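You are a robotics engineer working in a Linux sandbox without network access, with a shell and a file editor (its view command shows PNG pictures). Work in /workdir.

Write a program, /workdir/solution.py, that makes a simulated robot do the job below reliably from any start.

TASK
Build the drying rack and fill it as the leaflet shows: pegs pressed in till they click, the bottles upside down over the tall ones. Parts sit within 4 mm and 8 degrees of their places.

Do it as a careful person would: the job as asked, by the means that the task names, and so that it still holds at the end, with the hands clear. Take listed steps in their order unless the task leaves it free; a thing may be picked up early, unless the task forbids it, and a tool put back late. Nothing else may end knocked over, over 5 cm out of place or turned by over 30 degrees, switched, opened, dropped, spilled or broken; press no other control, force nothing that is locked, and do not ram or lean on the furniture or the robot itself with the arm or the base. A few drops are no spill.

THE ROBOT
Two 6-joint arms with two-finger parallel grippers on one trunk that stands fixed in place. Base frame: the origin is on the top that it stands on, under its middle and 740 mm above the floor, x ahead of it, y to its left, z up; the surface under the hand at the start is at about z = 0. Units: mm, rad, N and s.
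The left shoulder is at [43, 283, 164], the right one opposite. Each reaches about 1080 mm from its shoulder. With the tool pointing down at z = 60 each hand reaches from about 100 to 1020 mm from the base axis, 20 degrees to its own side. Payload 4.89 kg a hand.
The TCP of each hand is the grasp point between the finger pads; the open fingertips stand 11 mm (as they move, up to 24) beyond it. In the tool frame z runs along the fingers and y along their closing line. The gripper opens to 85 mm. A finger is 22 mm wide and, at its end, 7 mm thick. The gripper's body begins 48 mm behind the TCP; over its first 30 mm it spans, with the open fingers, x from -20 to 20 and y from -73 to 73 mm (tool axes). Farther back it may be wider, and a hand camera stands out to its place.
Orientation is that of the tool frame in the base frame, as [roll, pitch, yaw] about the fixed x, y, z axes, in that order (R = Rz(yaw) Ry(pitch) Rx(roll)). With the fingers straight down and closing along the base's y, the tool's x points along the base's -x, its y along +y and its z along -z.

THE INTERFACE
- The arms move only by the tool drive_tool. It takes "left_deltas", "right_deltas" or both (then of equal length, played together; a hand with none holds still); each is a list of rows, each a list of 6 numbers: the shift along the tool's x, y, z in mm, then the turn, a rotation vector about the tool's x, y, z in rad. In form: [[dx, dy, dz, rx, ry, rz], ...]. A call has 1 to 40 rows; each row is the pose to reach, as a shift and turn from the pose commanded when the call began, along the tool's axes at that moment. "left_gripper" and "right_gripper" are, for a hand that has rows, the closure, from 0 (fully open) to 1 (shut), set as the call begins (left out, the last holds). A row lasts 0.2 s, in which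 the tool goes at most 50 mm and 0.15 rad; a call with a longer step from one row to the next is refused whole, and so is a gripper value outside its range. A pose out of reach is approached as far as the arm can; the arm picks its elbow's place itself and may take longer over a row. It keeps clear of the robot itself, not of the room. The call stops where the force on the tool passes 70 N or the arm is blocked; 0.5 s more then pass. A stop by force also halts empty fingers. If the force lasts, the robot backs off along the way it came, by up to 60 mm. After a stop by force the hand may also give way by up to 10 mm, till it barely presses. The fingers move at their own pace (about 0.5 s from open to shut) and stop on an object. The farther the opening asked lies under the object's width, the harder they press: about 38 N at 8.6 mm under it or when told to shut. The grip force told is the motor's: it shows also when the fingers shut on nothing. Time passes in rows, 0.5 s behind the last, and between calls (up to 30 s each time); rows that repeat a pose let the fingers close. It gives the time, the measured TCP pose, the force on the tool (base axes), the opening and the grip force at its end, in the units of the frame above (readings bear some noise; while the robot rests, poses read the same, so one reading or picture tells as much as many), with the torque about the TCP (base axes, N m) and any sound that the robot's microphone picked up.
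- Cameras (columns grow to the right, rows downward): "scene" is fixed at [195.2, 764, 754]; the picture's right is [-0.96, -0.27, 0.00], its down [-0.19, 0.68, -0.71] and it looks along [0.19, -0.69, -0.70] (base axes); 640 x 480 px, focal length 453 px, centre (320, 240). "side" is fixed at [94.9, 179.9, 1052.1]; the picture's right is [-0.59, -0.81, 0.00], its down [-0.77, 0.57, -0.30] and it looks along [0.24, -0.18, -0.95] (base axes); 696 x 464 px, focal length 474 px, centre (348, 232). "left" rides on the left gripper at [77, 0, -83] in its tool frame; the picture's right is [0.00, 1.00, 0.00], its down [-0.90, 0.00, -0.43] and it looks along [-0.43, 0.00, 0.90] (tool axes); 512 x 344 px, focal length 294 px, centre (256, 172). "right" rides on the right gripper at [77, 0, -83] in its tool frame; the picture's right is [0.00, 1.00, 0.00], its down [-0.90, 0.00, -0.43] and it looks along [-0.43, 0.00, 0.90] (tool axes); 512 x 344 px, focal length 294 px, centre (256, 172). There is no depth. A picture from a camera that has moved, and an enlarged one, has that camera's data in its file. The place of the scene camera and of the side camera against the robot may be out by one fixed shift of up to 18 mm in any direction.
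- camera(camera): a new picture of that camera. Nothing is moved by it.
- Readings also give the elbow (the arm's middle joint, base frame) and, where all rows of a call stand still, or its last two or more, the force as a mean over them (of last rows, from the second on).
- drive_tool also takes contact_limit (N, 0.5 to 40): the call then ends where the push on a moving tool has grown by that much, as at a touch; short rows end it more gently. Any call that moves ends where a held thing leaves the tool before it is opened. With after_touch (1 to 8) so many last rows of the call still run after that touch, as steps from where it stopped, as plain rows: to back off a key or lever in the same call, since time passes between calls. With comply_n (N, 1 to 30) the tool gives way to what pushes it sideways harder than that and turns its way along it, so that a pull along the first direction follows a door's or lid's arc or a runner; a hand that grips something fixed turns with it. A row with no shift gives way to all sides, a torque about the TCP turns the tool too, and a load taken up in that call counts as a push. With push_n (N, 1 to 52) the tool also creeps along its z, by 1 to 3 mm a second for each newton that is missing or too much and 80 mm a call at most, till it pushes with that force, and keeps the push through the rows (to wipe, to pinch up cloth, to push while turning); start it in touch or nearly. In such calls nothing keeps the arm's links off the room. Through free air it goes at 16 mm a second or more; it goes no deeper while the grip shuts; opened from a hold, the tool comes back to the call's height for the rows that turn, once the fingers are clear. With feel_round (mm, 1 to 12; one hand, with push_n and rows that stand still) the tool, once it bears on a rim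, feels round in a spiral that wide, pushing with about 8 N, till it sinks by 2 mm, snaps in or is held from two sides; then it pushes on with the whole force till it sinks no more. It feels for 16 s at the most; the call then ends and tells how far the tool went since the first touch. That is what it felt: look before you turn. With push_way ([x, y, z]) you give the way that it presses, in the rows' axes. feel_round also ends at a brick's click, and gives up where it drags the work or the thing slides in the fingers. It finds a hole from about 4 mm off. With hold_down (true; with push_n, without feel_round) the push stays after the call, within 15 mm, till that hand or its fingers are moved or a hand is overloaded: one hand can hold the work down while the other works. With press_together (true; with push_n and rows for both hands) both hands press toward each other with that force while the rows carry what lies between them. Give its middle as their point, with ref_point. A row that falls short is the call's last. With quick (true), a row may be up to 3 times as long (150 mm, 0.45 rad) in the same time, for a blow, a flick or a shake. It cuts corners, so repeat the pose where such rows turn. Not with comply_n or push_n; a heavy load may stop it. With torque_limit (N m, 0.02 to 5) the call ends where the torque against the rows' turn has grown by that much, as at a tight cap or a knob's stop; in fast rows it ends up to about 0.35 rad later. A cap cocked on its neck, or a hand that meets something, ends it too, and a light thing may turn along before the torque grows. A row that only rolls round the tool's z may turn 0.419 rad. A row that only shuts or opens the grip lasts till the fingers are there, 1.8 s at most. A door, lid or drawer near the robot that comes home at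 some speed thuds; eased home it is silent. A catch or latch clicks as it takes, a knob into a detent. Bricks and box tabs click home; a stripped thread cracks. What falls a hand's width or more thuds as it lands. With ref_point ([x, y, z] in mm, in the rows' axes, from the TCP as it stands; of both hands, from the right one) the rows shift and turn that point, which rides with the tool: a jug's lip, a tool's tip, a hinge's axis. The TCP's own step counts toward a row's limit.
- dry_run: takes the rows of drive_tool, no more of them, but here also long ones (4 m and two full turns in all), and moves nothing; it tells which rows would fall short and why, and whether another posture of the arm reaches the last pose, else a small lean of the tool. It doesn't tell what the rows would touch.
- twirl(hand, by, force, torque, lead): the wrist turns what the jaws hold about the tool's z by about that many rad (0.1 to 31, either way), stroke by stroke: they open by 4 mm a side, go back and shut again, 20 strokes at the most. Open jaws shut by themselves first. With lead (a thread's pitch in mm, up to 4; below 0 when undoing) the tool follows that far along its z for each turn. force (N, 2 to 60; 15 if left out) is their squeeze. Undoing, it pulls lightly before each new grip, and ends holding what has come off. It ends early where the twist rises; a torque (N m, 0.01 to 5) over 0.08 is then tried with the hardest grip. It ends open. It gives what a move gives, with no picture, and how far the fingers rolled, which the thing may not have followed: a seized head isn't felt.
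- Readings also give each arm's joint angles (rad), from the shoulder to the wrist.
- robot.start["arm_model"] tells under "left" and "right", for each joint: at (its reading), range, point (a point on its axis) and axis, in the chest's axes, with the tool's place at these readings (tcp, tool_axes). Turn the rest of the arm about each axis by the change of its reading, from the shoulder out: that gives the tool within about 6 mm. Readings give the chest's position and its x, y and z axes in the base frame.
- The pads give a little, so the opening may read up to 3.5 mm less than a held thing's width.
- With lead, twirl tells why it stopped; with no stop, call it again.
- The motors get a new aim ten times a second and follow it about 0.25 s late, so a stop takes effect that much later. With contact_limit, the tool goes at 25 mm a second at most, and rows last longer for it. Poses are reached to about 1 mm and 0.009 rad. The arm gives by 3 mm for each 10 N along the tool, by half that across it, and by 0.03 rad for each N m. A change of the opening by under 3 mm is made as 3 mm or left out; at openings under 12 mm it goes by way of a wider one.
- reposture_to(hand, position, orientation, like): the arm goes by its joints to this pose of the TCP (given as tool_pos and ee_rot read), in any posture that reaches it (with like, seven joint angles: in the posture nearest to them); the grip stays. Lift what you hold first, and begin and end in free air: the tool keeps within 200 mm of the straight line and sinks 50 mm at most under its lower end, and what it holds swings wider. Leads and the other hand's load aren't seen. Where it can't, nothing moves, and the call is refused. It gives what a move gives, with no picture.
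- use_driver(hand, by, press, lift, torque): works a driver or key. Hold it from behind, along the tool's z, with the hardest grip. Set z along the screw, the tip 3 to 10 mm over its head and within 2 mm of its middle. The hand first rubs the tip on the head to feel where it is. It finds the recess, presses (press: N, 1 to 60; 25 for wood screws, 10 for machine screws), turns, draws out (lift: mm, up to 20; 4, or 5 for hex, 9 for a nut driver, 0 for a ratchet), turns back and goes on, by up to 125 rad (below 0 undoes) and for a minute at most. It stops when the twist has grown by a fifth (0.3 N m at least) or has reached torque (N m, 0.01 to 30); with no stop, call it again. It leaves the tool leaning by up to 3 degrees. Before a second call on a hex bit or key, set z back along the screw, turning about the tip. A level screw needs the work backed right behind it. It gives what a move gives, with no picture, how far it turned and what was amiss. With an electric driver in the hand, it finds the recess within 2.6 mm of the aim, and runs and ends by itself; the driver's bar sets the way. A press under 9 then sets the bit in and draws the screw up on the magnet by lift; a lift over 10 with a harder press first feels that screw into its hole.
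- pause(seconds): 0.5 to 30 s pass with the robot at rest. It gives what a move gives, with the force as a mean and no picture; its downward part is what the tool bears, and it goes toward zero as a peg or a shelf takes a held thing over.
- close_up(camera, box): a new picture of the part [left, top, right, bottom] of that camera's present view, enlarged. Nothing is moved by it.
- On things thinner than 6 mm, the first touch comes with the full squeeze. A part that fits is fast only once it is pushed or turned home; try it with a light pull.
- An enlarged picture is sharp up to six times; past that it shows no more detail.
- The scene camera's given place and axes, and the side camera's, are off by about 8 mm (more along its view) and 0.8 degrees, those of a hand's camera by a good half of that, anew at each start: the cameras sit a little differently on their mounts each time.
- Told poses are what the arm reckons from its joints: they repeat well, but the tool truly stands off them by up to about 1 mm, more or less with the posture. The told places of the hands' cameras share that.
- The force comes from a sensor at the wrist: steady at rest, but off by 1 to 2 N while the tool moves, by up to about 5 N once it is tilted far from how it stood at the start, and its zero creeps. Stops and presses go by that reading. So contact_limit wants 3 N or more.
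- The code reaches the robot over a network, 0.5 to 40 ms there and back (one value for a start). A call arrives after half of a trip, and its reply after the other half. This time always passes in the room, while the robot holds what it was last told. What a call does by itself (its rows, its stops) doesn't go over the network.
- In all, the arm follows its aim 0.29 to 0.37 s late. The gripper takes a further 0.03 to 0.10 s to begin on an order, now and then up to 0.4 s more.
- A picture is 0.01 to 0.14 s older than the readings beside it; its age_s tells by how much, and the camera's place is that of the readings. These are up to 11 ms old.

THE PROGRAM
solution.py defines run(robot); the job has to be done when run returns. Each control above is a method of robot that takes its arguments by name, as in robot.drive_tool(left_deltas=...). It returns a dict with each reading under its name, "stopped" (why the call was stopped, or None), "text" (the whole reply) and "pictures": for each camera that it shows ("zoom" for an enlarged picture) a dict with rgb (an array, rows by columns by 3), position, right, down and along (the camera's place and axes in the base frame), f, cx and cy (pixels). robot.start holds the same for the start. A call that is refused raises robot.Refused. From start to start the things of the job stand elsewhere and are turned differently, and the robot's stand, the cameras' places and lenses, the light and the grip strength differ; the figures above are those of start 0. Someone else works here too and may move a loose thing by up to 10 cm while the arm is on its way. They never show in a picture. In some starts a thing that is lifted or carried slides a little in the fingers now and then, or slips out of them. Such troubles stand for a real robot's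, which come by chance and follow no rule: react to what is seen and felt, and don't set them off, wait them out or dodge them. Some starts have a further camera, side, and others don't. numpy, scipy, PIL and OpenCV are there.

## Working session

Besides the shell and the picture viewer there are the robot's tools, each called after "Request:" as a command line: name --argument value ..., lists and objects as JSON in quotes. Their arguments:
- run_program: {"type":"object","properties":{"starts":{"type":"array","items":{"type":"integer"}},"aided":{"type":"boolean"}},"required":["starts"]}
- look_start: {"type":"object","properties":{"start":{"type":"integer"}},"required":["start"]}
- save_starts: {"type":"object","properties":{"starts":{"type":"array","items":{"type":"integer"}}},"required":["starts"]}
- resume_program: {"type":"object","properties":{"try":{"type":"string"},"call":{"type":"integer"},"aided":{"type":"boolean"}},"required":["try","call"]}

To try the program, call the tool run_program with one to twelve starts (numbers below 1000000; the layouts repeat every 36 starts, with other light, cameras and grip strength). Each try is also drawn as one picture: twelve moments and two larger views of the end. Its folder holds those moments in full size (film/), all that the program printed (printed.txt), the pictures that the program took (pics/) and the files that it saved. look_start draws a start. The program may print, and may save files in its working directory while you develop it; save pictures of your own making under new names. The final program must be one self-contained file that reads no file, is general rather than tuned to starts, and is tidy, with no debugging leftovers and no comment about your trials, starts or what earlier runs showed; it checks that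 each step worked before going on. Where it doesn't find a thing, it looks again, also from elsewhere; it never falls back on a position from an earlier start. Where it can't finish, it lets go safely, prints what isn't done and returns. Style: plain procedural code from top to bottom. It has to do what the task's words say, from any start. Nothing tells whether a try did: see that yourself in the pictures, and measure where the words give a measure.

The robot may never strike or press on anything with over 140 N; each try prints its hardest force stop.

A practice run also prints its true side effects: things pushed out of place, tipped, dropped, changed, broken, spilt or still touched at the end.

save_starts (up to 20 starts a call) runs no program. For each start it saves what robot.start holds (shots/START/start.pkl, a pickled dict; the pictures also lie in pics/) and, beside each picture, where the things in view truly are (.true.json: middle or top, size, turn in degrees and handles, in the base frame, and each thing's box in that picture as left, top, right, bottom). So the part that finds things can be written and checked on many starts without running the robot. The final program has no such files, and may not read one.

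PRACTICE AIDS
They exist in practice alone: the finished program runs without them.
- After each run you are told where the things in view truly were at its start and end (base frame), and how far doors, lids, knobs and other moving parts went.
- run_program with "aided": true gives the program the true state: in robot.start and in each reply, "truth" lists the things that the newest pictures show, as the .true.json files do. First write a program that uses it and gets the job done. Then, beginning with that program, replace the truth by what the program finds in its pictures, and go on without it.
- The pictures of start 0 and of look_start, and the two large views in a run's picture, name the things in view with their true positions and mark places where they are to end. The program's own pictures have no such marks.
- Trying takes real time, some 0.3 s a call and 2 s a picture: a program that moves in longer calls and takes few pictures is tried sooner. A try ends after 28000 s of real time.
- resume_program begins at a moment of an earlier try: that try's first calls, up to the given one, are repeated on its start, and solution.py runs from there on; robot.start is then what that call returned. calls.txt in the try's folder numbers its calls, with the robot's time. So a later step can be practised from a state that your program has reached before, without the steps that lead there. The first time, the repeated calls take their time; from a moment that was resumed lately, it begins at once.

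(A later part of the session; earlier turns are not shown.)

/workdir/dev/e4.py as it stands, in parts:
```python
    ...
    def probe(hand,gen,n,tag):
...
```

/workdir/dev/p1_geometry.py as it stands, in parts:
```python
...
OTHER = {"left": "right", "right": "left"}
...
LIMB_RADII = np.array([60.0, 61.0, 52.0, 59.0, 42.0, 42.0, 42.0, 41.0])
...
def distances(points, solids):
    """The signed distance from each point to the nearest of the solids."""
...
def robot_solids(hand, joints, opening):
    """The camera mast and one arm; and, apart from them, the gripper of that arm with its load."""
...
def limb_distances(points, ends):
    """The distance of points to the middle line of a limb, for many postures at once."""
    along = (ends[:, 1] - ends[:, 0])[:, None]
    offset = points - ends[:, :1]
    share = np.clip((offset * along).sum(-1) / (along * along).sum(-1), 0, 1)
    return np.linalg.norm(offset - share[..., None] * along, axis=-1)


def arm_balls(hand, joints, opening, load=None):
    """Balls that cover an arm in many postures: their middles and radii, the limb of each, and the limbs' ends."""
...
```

```bash
cd /workdir; cat dev/p1_geometry.py
```

```text
"""Build the drying rack as the leaflet shows and fill it.

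The hand cameras are calibrated on the sockets of the deck. Every part is then found by its colour and
outline, gripped, passed to the other hand if it has to be turned over, put in, and looked at again.
Lengths are in mm; poses are 4 x 4 matrices in the base frame.
"""
import itertools

import cv2
import numpy as np
from scipy.optimize import least_squares
from scipy.spatial.transform import Rotation

X, Y, Z = np.eye(3)
HANDS = ("left", "right")
OTHER = {"left": "right", "right": "left"}

# Parts as (height, radius) outlines about the axis that points up in the finished rack.
OUTLINES = {
    "green peg": [(0, 2.7), (1, 3.65), (8, 3.65), (8, 6.6), (80, 6.6), (86, 3.6)],
    "yellow peg": [(0, 2.7), (1, 3.65), (8, 3.65), (8, 6.6), (42, 6.6), (48, 3.6)],
    "holder": [(0, 16.5), (62, 16.5)],
    "collar": [(0, 19.7), (18, 19.7), (18, 16.0), (0, 16.0), (0, 19.7)],
    "seal": [(0, 19.7), (6, 19.7), (6, 14.3), (0, 14.3), (0, 19.7)],
    "bottle": [(0, 16.0), (13, 16.0), (18, 20.0), (24, 21.8), (110, 21.8), (112, 20.0)],
    "brush": [(0, 8.0), (88, 8.0), (88, 11.0), (128, 11.0)],
}
LENGTH = {kind: max(h for h, _ in outline) for kind, outline in OUTLINES.items()}
RADIUS = {kind: max(r for _, r in outline) for kind, outline in OUTLINES.items()}
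RINGS = ("collar", "seal")

# The deck, from the middle of its upper face, with x toward the green row.
DECK_HALF = (71.5, 111.5)
DECK_THICKNESS = 5.0
SOCKET_HEIGHT = 9.0
YELLOW_SOCKETS = [(-41, 81), (-41, 27), (-41, -27), (-41, -81)]
GREEN_SOCKETS = [(41, 84), (41, 26), (41, -32)]
HOLDER_SEAT = (41, -84)
TAB_HALF = (4.0, 23.0)
TAB_TOP = 31.0

# The tray, and the board that it is fixed on, from the middle of the tray at table level.
TRAY_HALF = (75.5, 115.5)
TRAY_RIM = 27.0
BOARD = ((-119, 188), (-405, 400), (0, 6))
STANDS = ([(-90, 195 + 55 * i, 10.7, 16) for i in range(4)] + [(-85, -170 - 55 * i, 10.7, 16) for i in range(3)]
          + [(67, -335, 13.5, 22)])
RAILS = [((-22, 22), (y - 12, y + 12), (6, 14)) for y in (-180, -255)]
CHOCKS = [((-83, 83), (-42, 42), (6, 14)), ((-30, 30), (-123, 123), (6, 14))]
FURNITURE = [((415, 900), (-2000, 2000), (-100, 2000)), ((368, 900), (345, 2000), (305, 2000)),
             ((110, 900), (-2000, -590), (480, 2000)), ((90, 900), (-2000, 2000), (930, 2000))]
ABOVE_THINGS = 135.0

# The right arm; the left one is its mirror image.
SHOULDER = np.array([60.0, -420.0, 164.0])
UPPER_ARM, FOREARM, SIDE_STEP, WRIST, TOOL = 425.0, 392.0, 134.0, 100.0, 242.0
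JOINT_LOW = np.array([-2.9, -1.6, 0.25, -1.08, 0.3, -2.98])
JOINT_HIGH = np.array([2.9, 1.9, 2.8, 4.7, 2.8, 2.98])
JOINT_LEVERS = np.array([750.0, 750.0, 550.0, 330.0, 280.0, 110.0])
LIMB_RADII = np.array([60.0, 61.0, 52.0, 59.0, 42.0, 42.0, 42.0, 41.0])
FULL_GAP = 85.0

job = {}


class Trouble(Exception):
    """A step has not worked out; it may be tried again."""


# ---------------------------------------------------------------- poses

def unit(v):
    return np.asarray(v, float) / np.linalg.norm(v, axis=-1, keepdims=True)


def frame(place, z=Z, x=X):
    """The pose at a place with this z axis, its x axis as near to x as can be."""
    z = unit(z)
    y = np.cross(z, x)
    y = unit(y if np.linalg.norm(y) > 1e-6 else np.cross(z, np.roll(x, 1)))
    pose = np.eye(4)
    pose[:3] = np.column_stack([np.cross(y, z), y, z, place])
    return pose


def turn(vector, place=(0, 0, 0)):
    """The pose of a rotation vector and a place; also of many at once."""
    rotation = Rotation.from_rotvec(vector).as_matrix()
    pose = np.zeros(rotation.shape[:-2] + (4, 4))
    pose[..., :3, :3], pose[..., :3, 3], pose[..., 3, 3] = rotation, place, 1
    return pose


def shifted(pose, by):
    pose = np.array(pose)
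    pose[..., :3, 3] += by
    return pose


def apply(pose, points):
    return np.asarray(points, float) @ np.swapaxes(pose[..., :3, :3], -1, -2) + pose[..., None, :3, 3]


def steps(start, ends):
    """The shifts and rotation vectors from one pose to others, along its own axes."""
    relative = np.linalg.inv(start) @ ends
    return relative[..., :3, 3], Rotation.from_matrix(relative[..., :3, :3]).as_rotvec()


def angle(a, b):
    return np.degrees(np.arccos(np.clip(np.dot(unit(a), unit(b)), -1, 1)))


def straight(start, end, step=45.0):
    """Poses on the straight way to the end pose."""
    shift, rotation = steps(start, end)
    count = int(max(np.linalg.norm(shift) / step, np.linalg.norm(rotation) / 0.14)) + 1
    shares = np.linspace(0, 1, count + 1)[1:, None]
    return start @ turn(shares * rotation, shares * shift)


# ---------------------------------------------------------------- kinematics

def mirror(hand):
    return np.array([1.0, -1.0 if hand == "left" else 1.0, 1.0, 1.0])


def forward(hand, joints):
    """The tool pose, and the two ends of each limb from the base to the gripper."""
    q = [np.asarray(joints, float)[..., i, None] for i in range(6)]
    out, side = np.cos(q[0]) * X + np.sin(q[0]) * Y, np.cos(q[0]) * Y - np.sin(q[0]) * X
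    shoulder = SHOULDER + 0 * out
    elbow = shoulder + UPPER_ARM * (np.sin(q[1]) * out + np.cos(q[1]) * Z)
    wrist = elbow + FOREARM * (np.sin(q[1] + q[2]) * out + np.cos(q[1] + q[2]) * Z)
    pitch = q[1] + q[2] - q[3]
    link = np.cos(pitch) * out - np.sin(pitch) * Z
    z = np.cos(q[4]) * side - np.sin(q[4]) * (np.cos(pitch) * Z + np.sin(pitch) * out)
    x = -np.cos(q[5]) * link - np.sin(q[5]) * np.cross(z, link)
    knee = wrist + SIDE_STEP * side
    hub = knee + WRIST * link
    pose = np.zeros(z.shape[:-1] + (4, 4))
    pose[..., :3, :], pose[..., 3, 3] = np.stack([x, np.cross(z, x), z, hub + TOOL * z], -1), 1
    limbs = [(shoulder - 160 * Z, shoulder + 8 * Z), (shoulder, shoulder + 150 * side),
             (shoulder + 138 * side, elbow + 138 * side), (elbow + 150 * side, elbow + 20 * side),
             (elbow + 7 * side, wrist + 7 * side), (wrist - 12 * side, knee), (knee - 18 * link, hub),
             (hub - 18 * z, hub + 110 * z)]
    flip = mirror(hand)
    return pose * np.outer(flip, flip), np.stack([np.stack(ends, -2) for ends in limbs], -3) * flip[:3]


def inverse(hand, pose):
    """The joint angles for a tool pose with the elbow up; not a number where it is out of reach."""
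    pose = pose * np.outer(mirror(hand), mirror(hand))
    x, z = pose[..., :3, 0], pose[..., :3, 2]
    hub = pose[..., :3, 3] - TOOL * z - SHOULDER
    with np.errstate(invalid="ignore"):
        pan = np.arctan2(hub[..., 1], hub[..., 0]) - np.arcsin(SIDE_STEP / np.hypot(hub[..., 0], hub[..., 1]))
        out = np.cos(pan)[..., None] * X + np.sin(pan)[..., None] * Y
        pitch = np.arctan2(-(z * out).sum(-1), -z[..., 2])
        link = np.cos(pitch)[..., None] * out - np.sin(pitch)[..., None] * Z
        wrist = hub - WRIST * link
        ahead, up = (wrist * out).sum(-1), wrist[..., 2]
        elbow = np.arccos((ahead ** 2 + up ** 2 - UPPER_ARM ** 2 - FOREARM ** 2) / (2 * UPPER_ARM * FOREARM))
        lift = np.arctan2(ahead, up) - np.arctan2(FOREARM * np.sin(elbow), UPPER_ARM + FOREARM * np.cos(elbow))
        bend = (lift + elbow - pitch + 1.3) % (2 * np.pi) - 1.3
        swing = np.arccos((z * np.cross(Z, out)).sum(-1))
        roll = np.arctan2(-(x * np.cross(z, link)).sum(-1), -(x * link).sum(-1))
    return np.stack([pan, lift, elbow, bend, swing, roll], -1)


def in_range(joints):
    return ((joints > JOINT_LOW) & (joints < JOINT_HIGH)).all(-1)


def tool(hand):
    rotation = Rotation.from_euler("xyz", job["now"][hand + "_ee_rot"])
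    return turn(rotation.as_rotvec(), job["now"][hand + "_tool_pos"])


def posture(hand):
    return np.delete(job["now"][hand + "_joint angles"], 2)


def gap(hand):
    return job["now"][hand + "_finger_gap"]


def fingertip(opening):
    """How far the fingertips stand beyond the TCP at this opening."""
    return np.sqrt(57.5 ** 2 - (opening / 2 - 5.7) ** 2) - 33.3


# ---------------------------------------------------------------- room for the arms

def box(pose, spans):
    """A solid as one row: middle, axes, half sizes, whether it is round, and the thickness of its skin."""
    spans = np.array(spans, float)
    return np.r_[apply(pose, [spans.mean(1)])[0], pose[:3, :3].T.ravel(), np.diff(spans)[:, 0] / 2, 0, 0]


def cylinder(start, end, radius, skin=0.0):
    start, end = np.asarray(start, float), np.asarray(end, float)
    axes = frame(start, end - start)[:3, :3]
    return np.r_[(start + end) / 2, axes.T.ravel(), radius, radius, np.linalg.norm(end - start) / 2, 1, skin]


def distances(points, solids):
    """The signed distance from each point to the nearest of the solids."""
    solids = np.array(solids).reshape(-1, 17)
    low, high = points.reshape(-1, 3).min(0), points.reshape(-1, 3).max(0)
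    reach = (np.abs(solids[:, 3:12].reshape(-1, 3, 3)) * solids[:, 12:15, None]).sum(1) + solids[:, 16:] + 100
    solids = solids[((solids[:, :3] + reach > low) & (solids[:, :3] - reach < high)).all(1)].astype(np.float32)
    if not len(solids):
        return np.full(points.shape[:-1], 100.0)
    points = points.astype(np.float32)
    a, b, c = [np.abs(points @ solids[:, i:i + 3].T - (solids[:, :3] * solids[:, i:i + 3]).sum(1)) for i in (3, 6, 9)]
    is_round = solids[:, 15] > 0
    a = np.where(is_round, np.sqrt(a * a + b * b), a) - solids[:, 12]
    b = np.where(is_round, np.float32(-1e3), b - solids[:, 13])
    c = c - solids[:, 14]
    outside = np.sqrt(np.maximum(a, 0) ** 2 + np.maximum(b, 0) ** 2 + np.maximum(c, 0) ** 2)
    return (outside + np.minimum(np.maximum(np.maximum(a, b), c), 0) - solids[:, 16]).min(-1)


def finger_boxes(opening):
    """The spans of the two pads and of the plates behind them, in the tool frame."""
    half, tip = opening / 2, fingertip(opening)
    return [((-width, width), sorted((side * (half + near), side * (half + far))), (tip - 40, tip - short))
            for side in (1, -1) for width, near, far, short in ((11, 0, 7.5, 0), (7.5, 7.5, 13, 4.5))]


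def hand_balls(opening):
    """Balls (x, y, z, radius) that cover the gripper and its camera, in the tool frame, without the fingers."""
    half, tip, shut = opening / 2, fingertip(opening), 1 - opening / FULL_GAP
    joint, crank = np.array([half + 24, tip - 52]), np.array([62 - 7 * shut, -87 + 24 * shut])
    knuckle, root = np.array([half + 8, tip - 47]), np.array([13, -77])
    balls = [(80, 0, -98, 22), (52, 0, -115, 10), (-42, 0, -92, 20), (-42, 0, -108, 20), (0, 0, -118, 40)]
    for side in (1, -1):
        balls += [(0, side * 14, -70, 22), (0, side * 28, -85, 20), (0, side * (half + 15), tip - 50, 13)]
        balls += [(x, side * y, z, 9) for x in (-6, 6) for y, z in np.linspace(joint, crank, 4)]
        balls += [(x, side * y, z, 7) for x in (-11, 11) for y, z in np.linspace(knuckle, root, 3, endpoint=False)]
    return np.array(balls, float)


def finger_points(opening):
    """Points along the edges and faces of the fingers, as balls without a radius."""
    points = []
    for across, thick, along in finger_boxes(opening):
        points += itertools.product(np.linspace(*across, 5), thick, [along[1]], [0])
        points += itertools.product(np.linspace(*across, 3), thick, along[1] - np.array([5, 12, 22, 34]), [0])
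    return np.array(points)


def part_balls(thing):
    """Balls that cover a part, in its own frame."""
    if thing["kind"] == "deck":
        return np.array([(x, y, 0, 14) for x in np.linspace(-62, 62, 5) for y in np.linspace(-102, 102, 8)])
    length, radius = LENGTH[thing["kind"]], RADIUS[thing["kind"]]
    end = max(length / 2 - 0.6 * radius, 0)
    return np.array([(0, 0, z, 1.1 * radius) for z in np.linspace(-end, end, int(length / radius) + 1)])


def part_solids(thing):
    pose = thing["pose"]
    if thing["kind"] == "deck":
        studs = [(x, y, 8.0) for x, y in YELLOW_SOCKETS + GREEN_SOCKETS] + [HOLDER_SEAT + (21.0,)]
        return ([box(pose, [(-h, h) for h in DECK_HALF] + [(-DECK_THICKNESS, 0)]),
                 box(pose, [(-h, h) for h in TAB_HALF] + [(0, TAB_TOP)])]
                + [cylinder(*apply(pose, [(x, y, 0), (x, y, SOCKET_HEIGHT)]), r) for x, y, r in studs])
    half = LENGTH[thing["kind"]] / 2
    return [cylinder(*apply(pose, [(0, 0, -half), (0, 0, half)]), RADIUS[thing["kind"]])]


def room_solids(but=None):
    """All that stands on the table, and the furniture."""
    loose = [t for t in job["things"] if t is not but and not any(t is load for load in job["load"].values())]
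    return job["fixtures"] + [solid for thing in loose for solid in part_solids(thing)]


def robot_solids(hand, joints, opening):
    """The camera mast and one arm; and, apart from them, the gripper of that arm with its load."""
    pose, limbs = forward(hand, joints)
    body = [cylinder((0, 0, 0), (0, 0, 70), 48), box(np.eye(4), ((-112, 80), (-32, 32), (68, 112))),
            cylinder((0, 0, 97), (-170, 0, 870), 0, 20), cylinder((-170, 0, 800), (-170, 0, 930), 0, 70)]
    body += [cylinder(*ends, 0, radius) for ends, radius in zip(limbs, LIMB_RADII)]
    balls = hand_balls(opening)
    gripper = [np.r_[middle, np.eye(3).ravel(), 0, 0, 0, 0, radius]
               for middle, radius in zip(apply(pose, balls[:, :3]), balls[:, 3])]
    return body, gripper + [box(pose, spans) for spans in finger_boxes(opening)]


def limb_distances(points, ends):
    """The distance of points to the middle line of a limb, for many postures at once."""
    along = (ends[:, 1] - ends[:, 0])[:, None]
    offset = points - ends[:, :1]
    share = np.clip((offset * along).sum(-1) / (along * along).sum(-1), 0, 1)
    return np.linalg.norm(offset - share[..., None] * along, axis=-1)


def arm_balls(hand, joints, opening, load=None):
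    """Balls that cover an arm in many postures: their middles and radii, the limb of each, and the limbs' ends."""
    pose, limbs = forward(hand, np.atleast_2d(joints))
    counts = (0, 3, 9, 3, 10, 4, 4, 4)
    groups = [hand_balls(opening), finger_points(opening)]
    if load is not None:
        balls = part_balls(load)
        groups.append(np.column_stack([apply(load["grip"], balls[:, :3]), balls[:, 3]]))
    middles = [np.linspace(limbs[:, i, 0], limbs[:, i, 1], count, axis=1) for i, count in enumerate(counts)]
    middles += [apply(pose, balls[:, :3]) for balls in groups]
    radii = np.concatenate([np.repeat(LIMB_RADII, counts)] + [balls[:, 3] for balls in groups])
    limb = np.repeat(np.arange(len(middles)), [m.shape[1] for m in middles])
    return np.concatenate(middles, 1), radii, limb, limbs


def leeway(hand, joints, opening, room, other=None, load=None, travelling=False):
    """By how many mm each posture keeps its safe distances; below zero where it does not.

    other holds the robot_solids of the second arm. A travelling arm keeps wide of everything, and high
    enough to pass over any part, wherever that may have been put.
    """
    points, radii, limb, limbs = arm_balls(hand, joints, opening, load)
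    margin = np.where(limb < 8, 10.0, np.where(limb == 8, 4.0, 0.8)) + 8.0 * travelling
    margin[limb < 3] = 3.0
    free = distances(points, room) - radii - margin
    if travelling:
        free = np.minimum(free, np.where(limb > 3, points[..., 2] - radii - ABOVE_THINGS, np.inf))
    if other is not None:
        free = np.minimum(free, distances(points, other[0]) - radii - np.where(limb == 9, 8.0, 18.0))
        free = np.minimum(free, distances(points, other[1]) - radii - np.where(limb < 8, 18.0, margin))
    for own, first in ((0, 4), (1, 4), (2, 5), (4, 8)):
        far = (limb >= first) & (limb != 9)
        free[:, far] = np.minimum(free[:, far], limb_distances(points[:, far], limbs[:, own])
                                  - radii[far] - LIMB_RADII[own] - 20)
    return free.min(-1)


def other_arm(hand, joints=None):
    """The solids of the arm that is not this one, with what it holds."""
    other = OTHER[hand]
    joints = posture(other) if joints is None else joints
    body, gripper = robot_solids(other, joints, gap(other))
    load = job["load"][other]
    if load is not None:
        gripper += part_solids({"kind": load["kind"], "pose": forward(other, joints)[0] @ load["grip"]})
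    return body, gripper


def effort(start, joints):
    """About how many seconds it takes from one posture to others."""
    return np.linalg.norm((joints - start) * np.array([2.4, 2.0, 1.6, 1.4, 1.4, 1.3]), axis=-1)


def way_is_free(start, end, check):
    count = int(np.linalg.norm((end - start) * JOINT_LEVERS) / 18) + 2
    way = np.linspace(start, end, count)[1:]
    return all(check(way[first::4]).all() for first in (2, 0, 1, 3) if len(way) > first)


def find_way(hand, goal):
    """Postures that lead an arm to the goal through free room, by two growing trees where need be; or None."""
    start, room, other = posture(hand), room_solids(), other_arm(hand)

    def free_by(joints):
        return leeway(hand, joints, gap(hand), room, other, job["load"][hand], travelling=True)

    slack = np.minimum(free_by(np.array([start, goal])), 0) - 1

    def check(joints):
        near = np.array([np.linalg.norm((joints - end) * JOINT_LEVERS, axis=-1) for end in (start, goal)])
        return free_by(joints) >= np.minimum((slack[:, None] * np.clip(2 - near / 120, 0, 1)).min(0), 0)

    if way_is_free(start, goal, check):
        return [start, goal]
    random = job["random"]
    trees = [[(start, [start])], [(goal, [goal])]]
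    for attempt in range(500):
        growing, facing = trees[attempt % 2], trees[1 - attempt % 2]
        aim = start + random.random() * (goal - start) + random.normal(size=6) * min(0.25 + attempt / 150, 1.0)
        node, way = min(growing, key=lambda entry: effort(entry[0], aim))
        aim = np.clip(node + (aim - node) * min(1, 1.5 / effort(node, aim)), JOINT_LOW, JOINT_HIGH)
        if not (check(aim[None])[0] and way_is_free(node, aim, check)):
            continue
        growing.append((aim, way + [aim]))
        node, rest = min(facing, key=lambda entry: effort(entry[0], aim))
        if way_is_free(aim, node, check):
            way = (way + [aim] + rest[::-1])[::-1 if attempt % 2 else 1]
            short = [0]
            while short[-1] < len(way) - 1:
                short.append(next(i for i in range(len(way) - 1, short[-1], -1)
                                  if i == short[-1] + 1 or way_is_free(way[short[-1]], way[i], check)))
            return [way[i] for i in short]
    return None
```

```bash
cd /workdir; cat dev/p2_motion.py; cat dev/e4.py; ls -la dev runs
```

```text
# ---------------------------------------------------------------- moving

def drive(hand, poses, opening=None, **options):
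    """Play poses as rows; tells why the call stopped, or None."""
    options[hand + "_deltas"] = np.hstack(steps(tool(hand), np.array(poses))).tolist()
    if opening is not None:
        options[hand + "_gripper"] = float(np.clip(1 - opening / FULL_GAP, 0, 1))
    job["now"] = job["robot"].drive_tool(**options)
    return job["now"]["stopped"]


def play(hand, poses, opening=None, settle=2):
    """Follow poses through free air, and make sure that the tool arrives."""
    poses = list(poses) + [poses[-1]] * settle
    for first in range(0, len(poses), 40):
        stopped = drive(hand, poses[first:first + 40], opening)
        if stopped:
            raise Trouble(f"the {hand} arm was stopped: {stopped}")
    shift, rotation = steps(tool(hand), poses[-1])
    if np.linalg.norm(shift) > 8 or np.linalg.norm(rotation) > 0.06:
        raise Trouble(f"the {hand} arm fell short of its goal")


def move(hand, pose, opening=None, step=45.0, settle=2):
    play(hand, straight(tool(hand), pose, step), opening, settle)


def travel(hand, goal, opening=None):
    """Bring an arm to a posture along a free way."""
    way = find_way(hand, goal)
    if way is None:
        raise Trouble(f"there is no free way for the {hand} arm")
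    way[0] = inverse(hand, tool(hand))
    fine = np.concatenate([np.linspace(a, b, int(effort(a, b) * 60) + 2) for a, b in zip(way, way[1:])])
    poses = forward(hand, fine)[0]
    shifts, rotations = steps(poses[:-1], poses[1:])
    pace = np.maximum(np.linalg.norm(shifts, axis=1) / 47, np.linalg.norm(rotations, axis=1) / 0.14)
    rows = np.r_[0, np.cumsum(np.maximum(pace, np.abs(np.diff(fine, axis=0)).max(1) / 0.2))]
    marks = np.linspace(0, rows[-1], int(rows[-1]) + 2)[1:]
    play(hand, forward(hand, np.column_stack([np.interp(marks, rows, column) for column in fine.T]))[0], opening)


def set_gap(hand, opening):
    drive(hand, [tool(hand)] * 2, opening)


def push_on(hand):
    return np.array(job["now"][hand + "_contact_force"])


import pickle,time
def run(robot):
    job.update(robot=robot, now=robot.start, things=[], fixtures=[], load={h:None for h in HANDS}, random=np.random.default_rng(0))
    travel('left',inverse('left',frame([400,420,330],-Z,-X)))
    travel('right',inverse('right',frame([400,-420,330],-Z,-X)))
    rng=np.random.default_rng(1); out=[]
    def probe(hand,gen,n,tag):
        k=0
        while k<n:
            T0,u=gen()
            P=np.array([shifted(T0,u*d) for d in np.arange(0,156,4.)]); Q=inverse(hand,P)
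            Q0=inverse(hand,tool(hand))
            if not in_range(Q[:1]).all(): continue
            ok=in_range(Q); 
            Q=np.nan_to_num(Q)
            L=leeway(hand,Q,gap(hand),[],other_arm(hand))
            if L[0]<10 or not ((L<-25)&ok).any(): continue
            if not way_is_free(Q0,Q[0],lambda q:leeway(hand,q,gap(hand),[],other_arm(hand))>10): continue
            pre=forward(hand,np.linspace(Q0,Q[0],9))[0][1:-1]
            rows=np.hstack(steps(tool(hand),np.concatenate([pre,P[:33]]))).tolist()
            try: r=robot.dry_run(**{hand+'_deltas':rows})
            except robot.Refused as e: print(e); k+=1; continue
            out.append((tag,hand,Q,L,r['text'],posture(OTHER[hand]),gap(hand))); k+=1
    def near(c,dist,zr):
        def gen():
            az=rng.uniform(-np.pi,np.pi); u=np.array([np.cos(az),np.sin(az),0])
            p=np.array(c)-u*dist+Z*rng.uniform(*zr)
            if p[0]<30: return gen()
            return turn(np.r_[rng.normal(size=2)*0.3,0],p)@frame([0,0,0],-Z,[np.cos(a:=rng.uniform(0,6.28)),np.sin(a),0]),u
        return gen
    set_gap('right',25)
    probe('right',near([60,-420,0],330,(30,150)),25,'own')
    probe('right',near([0,0,0],230,(30,200)),12,'pole')
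    travel('left',np.array([-2.4,-0.3,1.87,1.57,1.57,0]))
    travel('right',inverse('right',frame([350,50,300],-Z,-X)))
    probe('right',near([60,420,0],210,(30,100)),35,'base')
    pickle.dump(out,open('probe.pkl','wb'))
dev:
total 84
drwxr-xr-x 2 agent agent  4096 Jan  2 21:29 .
drwxr-xr-x 7 agent agent  4096 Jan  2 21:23 ..
-rw-r--r-- 1 agent agent  2511 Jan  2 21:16 ba1.py
-rw-r--r-- 1 agent agent  1917 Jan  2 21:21 ba2.py
-rw-r--r-- 1 agent agent   176 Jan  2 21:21 cal24L.npy
-rw-r--r-- 1 agent agent   176 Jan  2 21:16 cal8L.npy
-rw-r--r-- 1 agent agent  1116 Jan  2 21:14 e1.py
-rw-r--r-- 1 agent agent  2667 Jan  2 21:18 e2.py
-rw-r--r-- 1 agent agent  2231 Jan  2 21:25 e3.py
-rw-r--r-- 1 agent agent  1957 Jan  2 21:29 e4.py
-rw-r--r-- 1 agent agent  5495 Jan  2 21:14 kin0.py
-rw-r--r-- 1 agent agent 18410 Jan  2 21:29 p1_geometry.py
-rw-r--r-- 1 agent agent  2115 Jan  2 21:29 p2_motion.py
-rw-r--r-- 1 agent agent   618 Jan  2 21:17 pix.py
-rw-r--r-- 1 agent agent   860 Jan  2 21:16 rect.py
-rw-r--r-- 1 agent agent   332 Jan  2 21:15 show.py

runs:
total 28
drwxr-xr-x 7 agent agent 4096 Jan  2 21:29 .
drwxr-xr-x 7 agent agent 4096 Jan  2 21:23 ..
drwxr-xr-x 4 agent agent 4096 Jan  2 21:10 003_start7
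drwxr-xr-x 4 agent agent 4096 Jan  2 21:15 004_start8
drwxr-xr-x 4 agent agent 4096 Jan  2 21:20 005_start24
drwxr-xr-x 4 agent agent 4096 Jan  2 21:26 006_start1
drwxr-xr-x 4 agent agent 4096 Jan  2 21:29 007_start1
```

```bash
cd /workdir; python3 - <<'E'
import pickle,re,numpy as np
o=pickle.load(open('runs/007_start1/probe.pkl','rb'))
print(len(o))
for i,(tag,hand,Q,L,txt,oth,g) in enumerate(o):
    if i in (0,1,30,45): print(txt[:700]); 
E
```

```text
72
right hand would fall short: row 34, 35, 36, 37, 38, 39, 40 (row 34: the arm would meet the robot's body; short by 5.0 mm and 0.0 rad; no clear posture reaches the last pose from here; it does with the tool turned by [-0.227, -0.122, 0.0] rad about the base axes)
right hand would fall short: row 28, 29, 30, 31, 32, 33, 34, 35, 36, 37, 38, 39, 40 (row 28: the arm would meet the robot's body; short by 5.0 mm and 0.0 rad; no clear posture reaches the last pose from here; it does with the tool turned by [-0.227, 0.14, -0.035] rad about the base axes)
every row is in reach
right hand would fall short: row 7, 8, 9, 10, 11, 12, 13, 14, 15, 16, 17, 18, 19, 20, 21, 22, 23, 24, 25, 26, 27, 28, 29, 30, 31, 32, 33, 34, 35, 36, 37, 38, 39, 40 (row 7: joint 6 at its end (1 is at the shoulder); short by 8.0 mm and 0.785 rad; no clear posture reaches the last pose from here)
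```

View /workdir/start0/pics/000_scene.png

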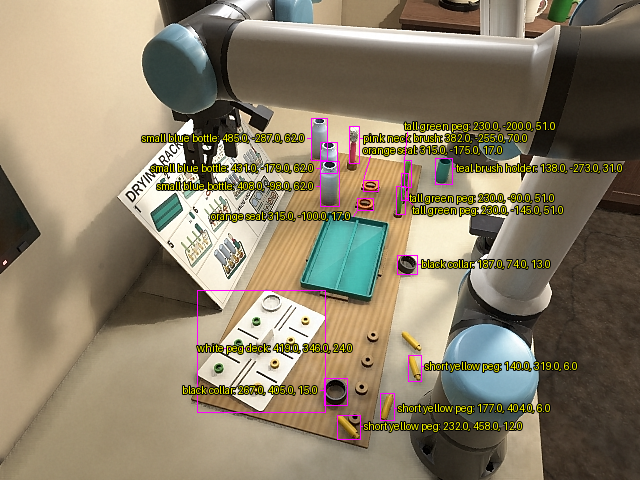

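```bash
cd /workdir; python3 - <<'E'
import pickle,re,numpy as np,sys
exec(open('dev/p1_geometry.py').read())
o=pickle.load(open('runs/007_start1/probe.pkl','rb'))
def detail(hand,q,g,oth):
    points, radii, limb, limbs = arm_balls(hand, q, g)
    body,grip=robot_solids(OTHER[hand],oth,85)
    best=(1e9,)
    for j,s in enumerate(body):
        d=(distances(points,[s])-radii)[0]; k=d.argmin()
        if d[k]<best[0]: best=(round(float(d[k]),1),'other%d'%j,int(limb[k]),int(k-np.argmax(limb==limb[k])))
    for own, first in ((0, 4), (1, 4), (2, 5), (4, 8)):
        far=(limb>=first)
        d=np.where(far,(limb_distances(points,limbs[:,own])-radii-LIMB_RADII[own])[0],1e9); k=d.argmin()
        if d[k]<best[0]: best=(round(float(d[k]),1),'own%d'%own,int(limb[k]),int(k-np.argmax(limb==limb[k])))
    return best
for i,(tag,hand,Q,L,txt,oth,g) in enumerate(o):
    m=re.search(r'\(row (\d+): ([^;]*); short by ([\d.]+)',txt)
    if m is None:
        k=32; print(i,tag,'free',detail(hand,Q[k],g,oth),round(L[:33].min(),1)); continue
    k=int(m[1])-8
    if k<0: print(i,tag,'lead-in',m[2]); continue
    print(i,tag,k,m[2][:40],m[3],detail(hand,Q[k],g,oth),round(L[k],1))
E
```

```text
0 own 26 the arm would meet the robot's body 5.0 (17.7, 'own1', 8, 9) -2.3
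1 own 20 the arm would meet the robot's body 5.0 (-0.9, 'other2', 3, 0) -18.9
2 own 32 the arm would meet the robot's body 5.0 (10.0, 'own1', 8, 0) -10.0
3 own lead-in joint 6 at its end (1 is at the shoulder)
4 own 31 the arm would meet the robot's body 7.0 (12.5, 'own1', 8, 28) -7.5
5 own lead-in joint 6 at its end (1 is at the shoulder)
6 own 16 the arm would meet the robot's body 7.0 (11.3, 'own1', 8, 0) -8.7
7 own 32 the arm would meet the robot's body 5.0 (13.0, 'own1', 8, 0) -7.0
8 own 18 the arm would meet the robot's body 7.0 (32.0, 'own2', 6, 0) 12.0
9 own 13 the arm would meet the robot's body 5.0 (29.3, 'own2', 6, 0) 9.3
10 own 28 the arm would meet the robot's body 5.0 (12.4, 'own1', 8, 28) -7.6
11 own 14 the arm would meet the robot's body 5.0 (28.4, 'own2', 6, 0) 8.4
12 own 28 the arm would meet the robot's body 6.0 (14.0, 'own1', 8, 28) -6.0
13 own 0 joint 6 at its end (1 is at the shoulder 4.0 (39.0, 'other0', 1, 0) 21.0
14 own 0 joint 6 at its end (1 is at the shoulder 13.0 (39.0, 'other0', 1, 0) 21.0
15 own 22 the arm would meet the robot's body 5.0 (4.4, 'other2', 3, 2) -13.6
16 own lead-in joint 6 at its end (1 is at the shoulder)
17 own 30 the arm would meet the robot's body 7.0 (-10.5, 'other2', 3, 1) -28.5
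18 own 32 the arm would meet the robot's body 5.0 (10.6, 'own1', 8, 0) -9.4
19 own 0 joint 6 at its end (1 is at the shoulder 2.0 (39.0, 'other0', 1, 0) 21.0
20 own 31 the arm would meet the robot's body 6.0 (21.0, 'own1', 8, 15) 1.0
21 own 19 the arm would meet the robot's body 6.0 (35.8, 'own2', 6, 0) 15.8
22 own 19 the arm would meet the robot's body 4.0 (24.7, 'own1', 8, 32) 4.7
23 own 21 joint 6 at its end (1 is at the shoulder 6.0 (39.0, 'other0', 1, 0) 21.0
24 own 31 the arm would meet the robot's body 4.0 (15.2, 'own1', 8, 0) -4.8
25 pole 0 joint 6 at its end (1 is at the shoulder 7.0 (39.0, 'other3', 1, 0) 21.0
26 pole 19 the arm would meet the robot's body 6.0 (-11.6, 'other1', 8, 28) -29.6
27 pole 28 the arm would meet the robot's body 3.0 (-5.8, 'other2', 7, 0) -23.8
28 pole free (-11.3, 'other1', 8, 22) -29.3
29 pole 31 the arm would meet the robot's body 5.0 (-29.4, 'other1', 8, 15) -47.4
30 pole free (-12.3, 'other1', 8, 7) -30.3
31 pole lead-in joint 6 at its end (1 is at the shoulder)
32 pole free (-10.3, 'other1', 9, 102) -18.3
33 pole free (-16.2, 'other1', 8, 7) -34.2
34 pole 32 the arm would meet the robot's body 7.0 (-9.7, 'other2', 6, 3) -27.7
35 pole free (-0.3, 'other1', 9, 9) -15.1
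36 pole free (-19.5, 'other1', 8, 25) -37.5
37 base 16 the arm would meet the other arm 6.0 (6.8, 'other4', 8, 3) -11.2
38 base 13 the arm would meet the other arm 5.0 (19.4, 'other4', 7, 3) 1.4
39 base 12 the arm would meet the other arm 7.0 (9.3, 'other6', 7, 0) -8.7
40 base 21 the arm would meet the robot's body 5.0 (33.0, 'other5', 8, 28) 15.0
41 base 19 the arm would meet the other arm 4.0 (18.4, 'other5', 8, 0) 0.4
42 base 17 the arm would meet the other arm 3.0 (16.5, 'other4', 8, 11) -1.5
43 base 0 joint 6 at its end (1 is at the shoulder 11.0 (39.0, 'other3', 1, 0) 21.0
44 base 17 the arm would meet the other arm 7.0 (-4.1, 'other6', 7, 0) -22.1
45 base lead-in joint 6 at its end (1 is at the shoulder)
46 base 12 the arm would meet the other arm 4.0 (18.8, 'other4', 8, 15) 0.8
47 base lead-in joint 6 at its end (1 is at the shoulder)
48 base 24 the arm would meet the robot's body 3.0 (32.0, 'other4', 8, 8) 14.0
49 base 10 the arm would meet the other arm 7.0 (9.5, 'other5', 8, 0) -8.5
50 base lead-in joint 6 at its end (1 is at the shoulder)
51 base 22 the arm would meet the robot's body 5.0 (13.2, 'other4', 8, 11) -4.8
52 base 0 the arm would meet the other arm 29.0 (39.0, 'other3', 1, 0) 21.0
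53 base 17 the arm would meet the other arm 5.0 (15.1, 'other6', 7, 0) -2.9
54 base lead-in joint 6 at its end (1 is at the shoulder)
55 base 17 the arm would meet the other arm 3.0 (19.5, 'other4', 8, 15) 1.5
56 base 22 the arm would meet the robot's body 4.0 (29.6, 'other4', 9, 43) 16.6
57 base 22 the arm would meet the other arm 5.0 (7.8, 'other5', 8, 2) -10.2
58 base 4 the arm would meet the other arm 5.0 (13.4, 'other5', 8, 0) -4.6
59 base 17 the arm would meet the other arm 5.0 (9.4, 'other5', 8, 3) -8.6
60 base 20 the arm would meet the robot's body 6.0 (25.2, 'other5', 8, 3) 7.2
61 base 20 the arm would meet the robot's body 5.0 (20.7, 'other4', 8, 28) 2.7
62 base 11 the arm would meet the other arm 4.0 (8.8, 'other5', 8, 0) -9.2
63 base 19 the arm would meet the other arm 5.0 (15.0, 'other5', 8, 3) -3.0
64 base 20 the arm would meet the other arm 5.0 (10.3, 'other5', 8, 2) -7.7
65 base 22 the arm would meet the robot's body 6.0 (17.3, 'other5', 8, 2) -0.7
66 base 16 the arm would meet the other arm 3.0 (12.7, 'other5', 8, 3) -5.3
67 base lead-in joint 6 at its end (1 is at the shoulder)
68 base 18 the arm would meet the other arm 3.0 (1.7, 'other6', 7, 0) -16.3
69 base 8 the arm would meet the other arm 6.0 (16.0, 'other5', 8, 0) -2.0
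70 base 16 the arm would meet the other arm 5.0 (8.2, 'other4', 8, 3) -9.8
71 base 5 the arm would meet the other arm 7.0 (14.1, 'other4', 8, 0) -3.9
```

```bash
cd /workdir; python3 - <<'E'
import pickle,re,numpy as np,sys
exec(open('dev/p1_geometry.py').read())
o=pickle.load(open('runs/007_start1/probe.pkl','rb'))
for i,(tag,hand,Q,L,txt,oth,g) in enumerate(o):
    if 'joint 6' in txt: print(i,Q[0].round(2),txt[22:60],txt[txt.find('(row'):][:110])
print(sorted(round(float(x[2][0][5]),2) for x in o if 'joint 6' not in x[4]))
s=pickle.load(open('shots/0/start.pkl','rb'))
for h in ('left','right'):
    m=s['arm_model'][h]
    print(m if not isinstance(m,dict) else {k:(v if k!='joints' else [(j['at'],j['range']) for j in v]) for k,v in m.items()})
E
```

```text
3 [-1.74 -0.3   2.44  2.    1.35  2.63] short: row 6, 7, 8, 9, 10, 11, 12, 13, (row 6: joint 6 at its end (1 is at the shoulder); short by 14.0 mm and 1.274 rad; no clear posture reaches th
5 [-2.04 -0.38  2.47  2.02  1.32  1.61] short: row 7, 8, 9, 10, 11, 12, 13, 14 (row 7: joint 6 at its end (1 is at the shoulder); short by 20.0 mm and 1.693 rad; no clear posture reaches th
13 [-1.11 -0.44  2.58  1.94  1.03  2.32] short: row 8, 9, 10, 11, 12, 13, 14, 1 (row 8: joint 6 at its end (1 is at the shoulder); short by 4.0 mm and 0.768 rad; no clear posture reaches the
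14 [-1.65 -0.28  2.54  2.28  1.49  1.83] short: row 8, 9, 10, 11, 12, 13, 14, 1 (row 8: joint 6 at its end (1 is at the shoulder); short by 13.0 mm and 1.326 rad; no clear posture reaches th
16 [-1.7  -0.19  2.54  2.34  1.5   2.15] short: row 7, 8, 9, 10, 11, 12, 13, 14 (row 7: joint 6 at its end (1 is at the shoulder); short by 14.0 mm and 1.326 rad; no clear posture reaches th
19 [-0.6  -0.48  2.53  2.29  1.61  2.95] short: row 8, 9, 10, 11, 12, 13, 14, 1 (row 8: joint 6 at its end (1 is at the shoulder); short by 2.0 mm and 0.262 rad; no clear posture reaches the
23 [ 0.15 -0.32  2.54  2.2   1.37 -2.85] short: row 29, 30, 31, 32, 33, 34, 35, (row 29: joint 6 at its end (1 is at the shoulder); short by 6.0 mm and 0.0 rad; no clear posture reaches the 
25 [ 0.61  0.05  2.38  2.27  1.29 -2.78] short: row 8, 9, 10, 11, 12, 13, 14, 1 (row 8: joint 6 at its end (1 is at the shoulder); short by 7.0 mm and 0.454 rad; another posture of the arm r
31 [ 1.16 -0.33  2.65  2.37  2.07 -2.95] short: row 7, 8, 9, 10, 11, 12, 13, 14 (row 7: joint 6 at its end (1 is at the shoulder); short by 6.0 mm and 0.489 rad; no clear posture reaches the
43 [ 1.18  0.56  1.7   2.19  1.32 -2.11] short: row 8, 9, 10, 11, 12, 13, 14, 1 (row 8: joint 6 at its end (1 is at the shoulder); short by 11.0 mm and 1.134 rad; no clear posture reaches th
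45 [ 1.22  0.42  2.    2.7   1.2  -2.81] short: row 7, 8, 9, 10, 11, 12, 13, 14 (row 7: joint 6 at its end (1 is at the shoulder); short by 8.0 mm and 0.785 rad; no clear posture reaches the
47 [ 1.01  0.55  1.66  2.06  0.99 -2.64] short: row 7, 8, 9, 10, 11, 12, 13, 14 (row 7: joint 6 at its end (1 is at the shoulder); short by 8.0 mm and 0.995 rad; no clear posture reaches the
50 [ 1.33  0.5   1.6   1.98  1.51 -2.45] short: row 7, 8, 9, 10, 11, 12, 13, 14 (row 7: joint 6 at its end (1 is at the shoulder); short by 12.0 mm and 1.187 rad; no clear posture reaches th
54 [ 1.16  0.62  1.59  2.45  1.57 -2.63] short: row 7, 8, 9, 10, 11, 12, 13, 14 (row 7: joint 6 at its end (1 is at the shoulder); short by 9.0 mm and 0.977 rad; no clear posture reaches the
67 [ 1.18  0.7   1.4   2.34  1.67 -2.96] short: row 7, 8, 9, 10, 11, 12, 13, 14 (row 7: joint 6 at its end (1 is at the shoulder); short by 7.0 mm and 0.698 rad; no clear posture reaches the
[-2.27, -2.24, -1.9, -1.83, -1.81, -1.74, -1.72, -1.64, -1.52, -1.49, -1.21, -1.16, -0.82, -0.7, -0.7, -0.62, -0.6, -0.59, -0.5, -0.46, -0.36, -0.35, -0.34, -0.26, -0.22, -0.16, -0.13, 0.03, 0.04, 0.09, 0.27, 0.39, 0.52, 0.62, 0.64, 0.71, 0.73, 0.79, 0.86, 0.93, 1.09, 1.24, 1.28, 1.43, 1.6, 1.88, 1.91, 1.94, 2.07, 2.11, 2.12, 2.45, 2.47, 2.47, 2.48, 2.52, 2.81]
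{'at': [0.12619, -0.04102, 0.0, 1.68861, 1.64777, 1.57062, 0.12619], 'range': [[-2.96706, 2.96706], [-1.65806, 1.95477], [0.0, 0.0], [0.03491, 2.86234], [-1.15192, 4.76475], [-2.96706, 2.96706], [-3.05433, 3.05433]], 'point': [[60.0, 420.0, 0.0], [42.6, 283.1, 0.0], [42.6, 283.1, 0.0], [41.8, 415.2, 424.7], [429.6, 366.0, 394.6], [413.6, 240.0, 394.6], [512.8, 227.4, 294.6]], 'axis': [[0.0, 0.0, -1.0], [0.1259, 0.992, 0.0], [0.0, 0.0, 0.0], [0.1259, 0.992, 0.0], [-0.1259, -0.992, 0.0], [0.992, -0.1259, 0.0001], [-0.0001, 0.0002, 1.0]], 'slides': [False, False, False, False, False, False, False], 'tcp': [512.8, 227.4, 152.6], 'tool_axes': [[-1.0, 0.0, -0.0001], [0.0, 1.0, -0.0002], [0.0001, -0.0002, -1.0]]}
{'at': [0.25499, 0.26634, 0.0, 1.53327, 1.79943, 1.57062, 0.25534], 'range': [[-2.96706, 2.96706], [-1.65806, 1.95477], [0.0, 0.0], [0.03491, 2.86234], [-1.15192, 4.76475], [-2.96706, 2.96706], [-3.05433, 3.05433]], 'point': [[60.0, -420.0, 0.0], [25.2, -286.5, 0.0], [25.2, -286.5, 0.0], [166.5, -385.0, 410.1], [535.9, -288.8, 321.2], [503.9, -165.9, 321.2], [600.6, -140.6, 221.1]], 'axis': [[0.0, 0.0, 1.0], [-0.2522, 0.9677, 0.0], [0.0, 0.0, 0.0], [-0.2522, 0.9677, 0.0], [0.2522, -0.9677, 0.0], [-0.9677, -0.2522, 0.0001], [-0.0002, 0.0002, -1.0]], 'slides': [False, False, False, False, False, False, False], 'tcp': [600.6, -140.6, 79.1], 'tool_axes': [[-1.0, 0.0003, 0.0002], [0.0003, 1.0, 0.0002], [-0.0002, 0.0002, -1.0]]}
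```

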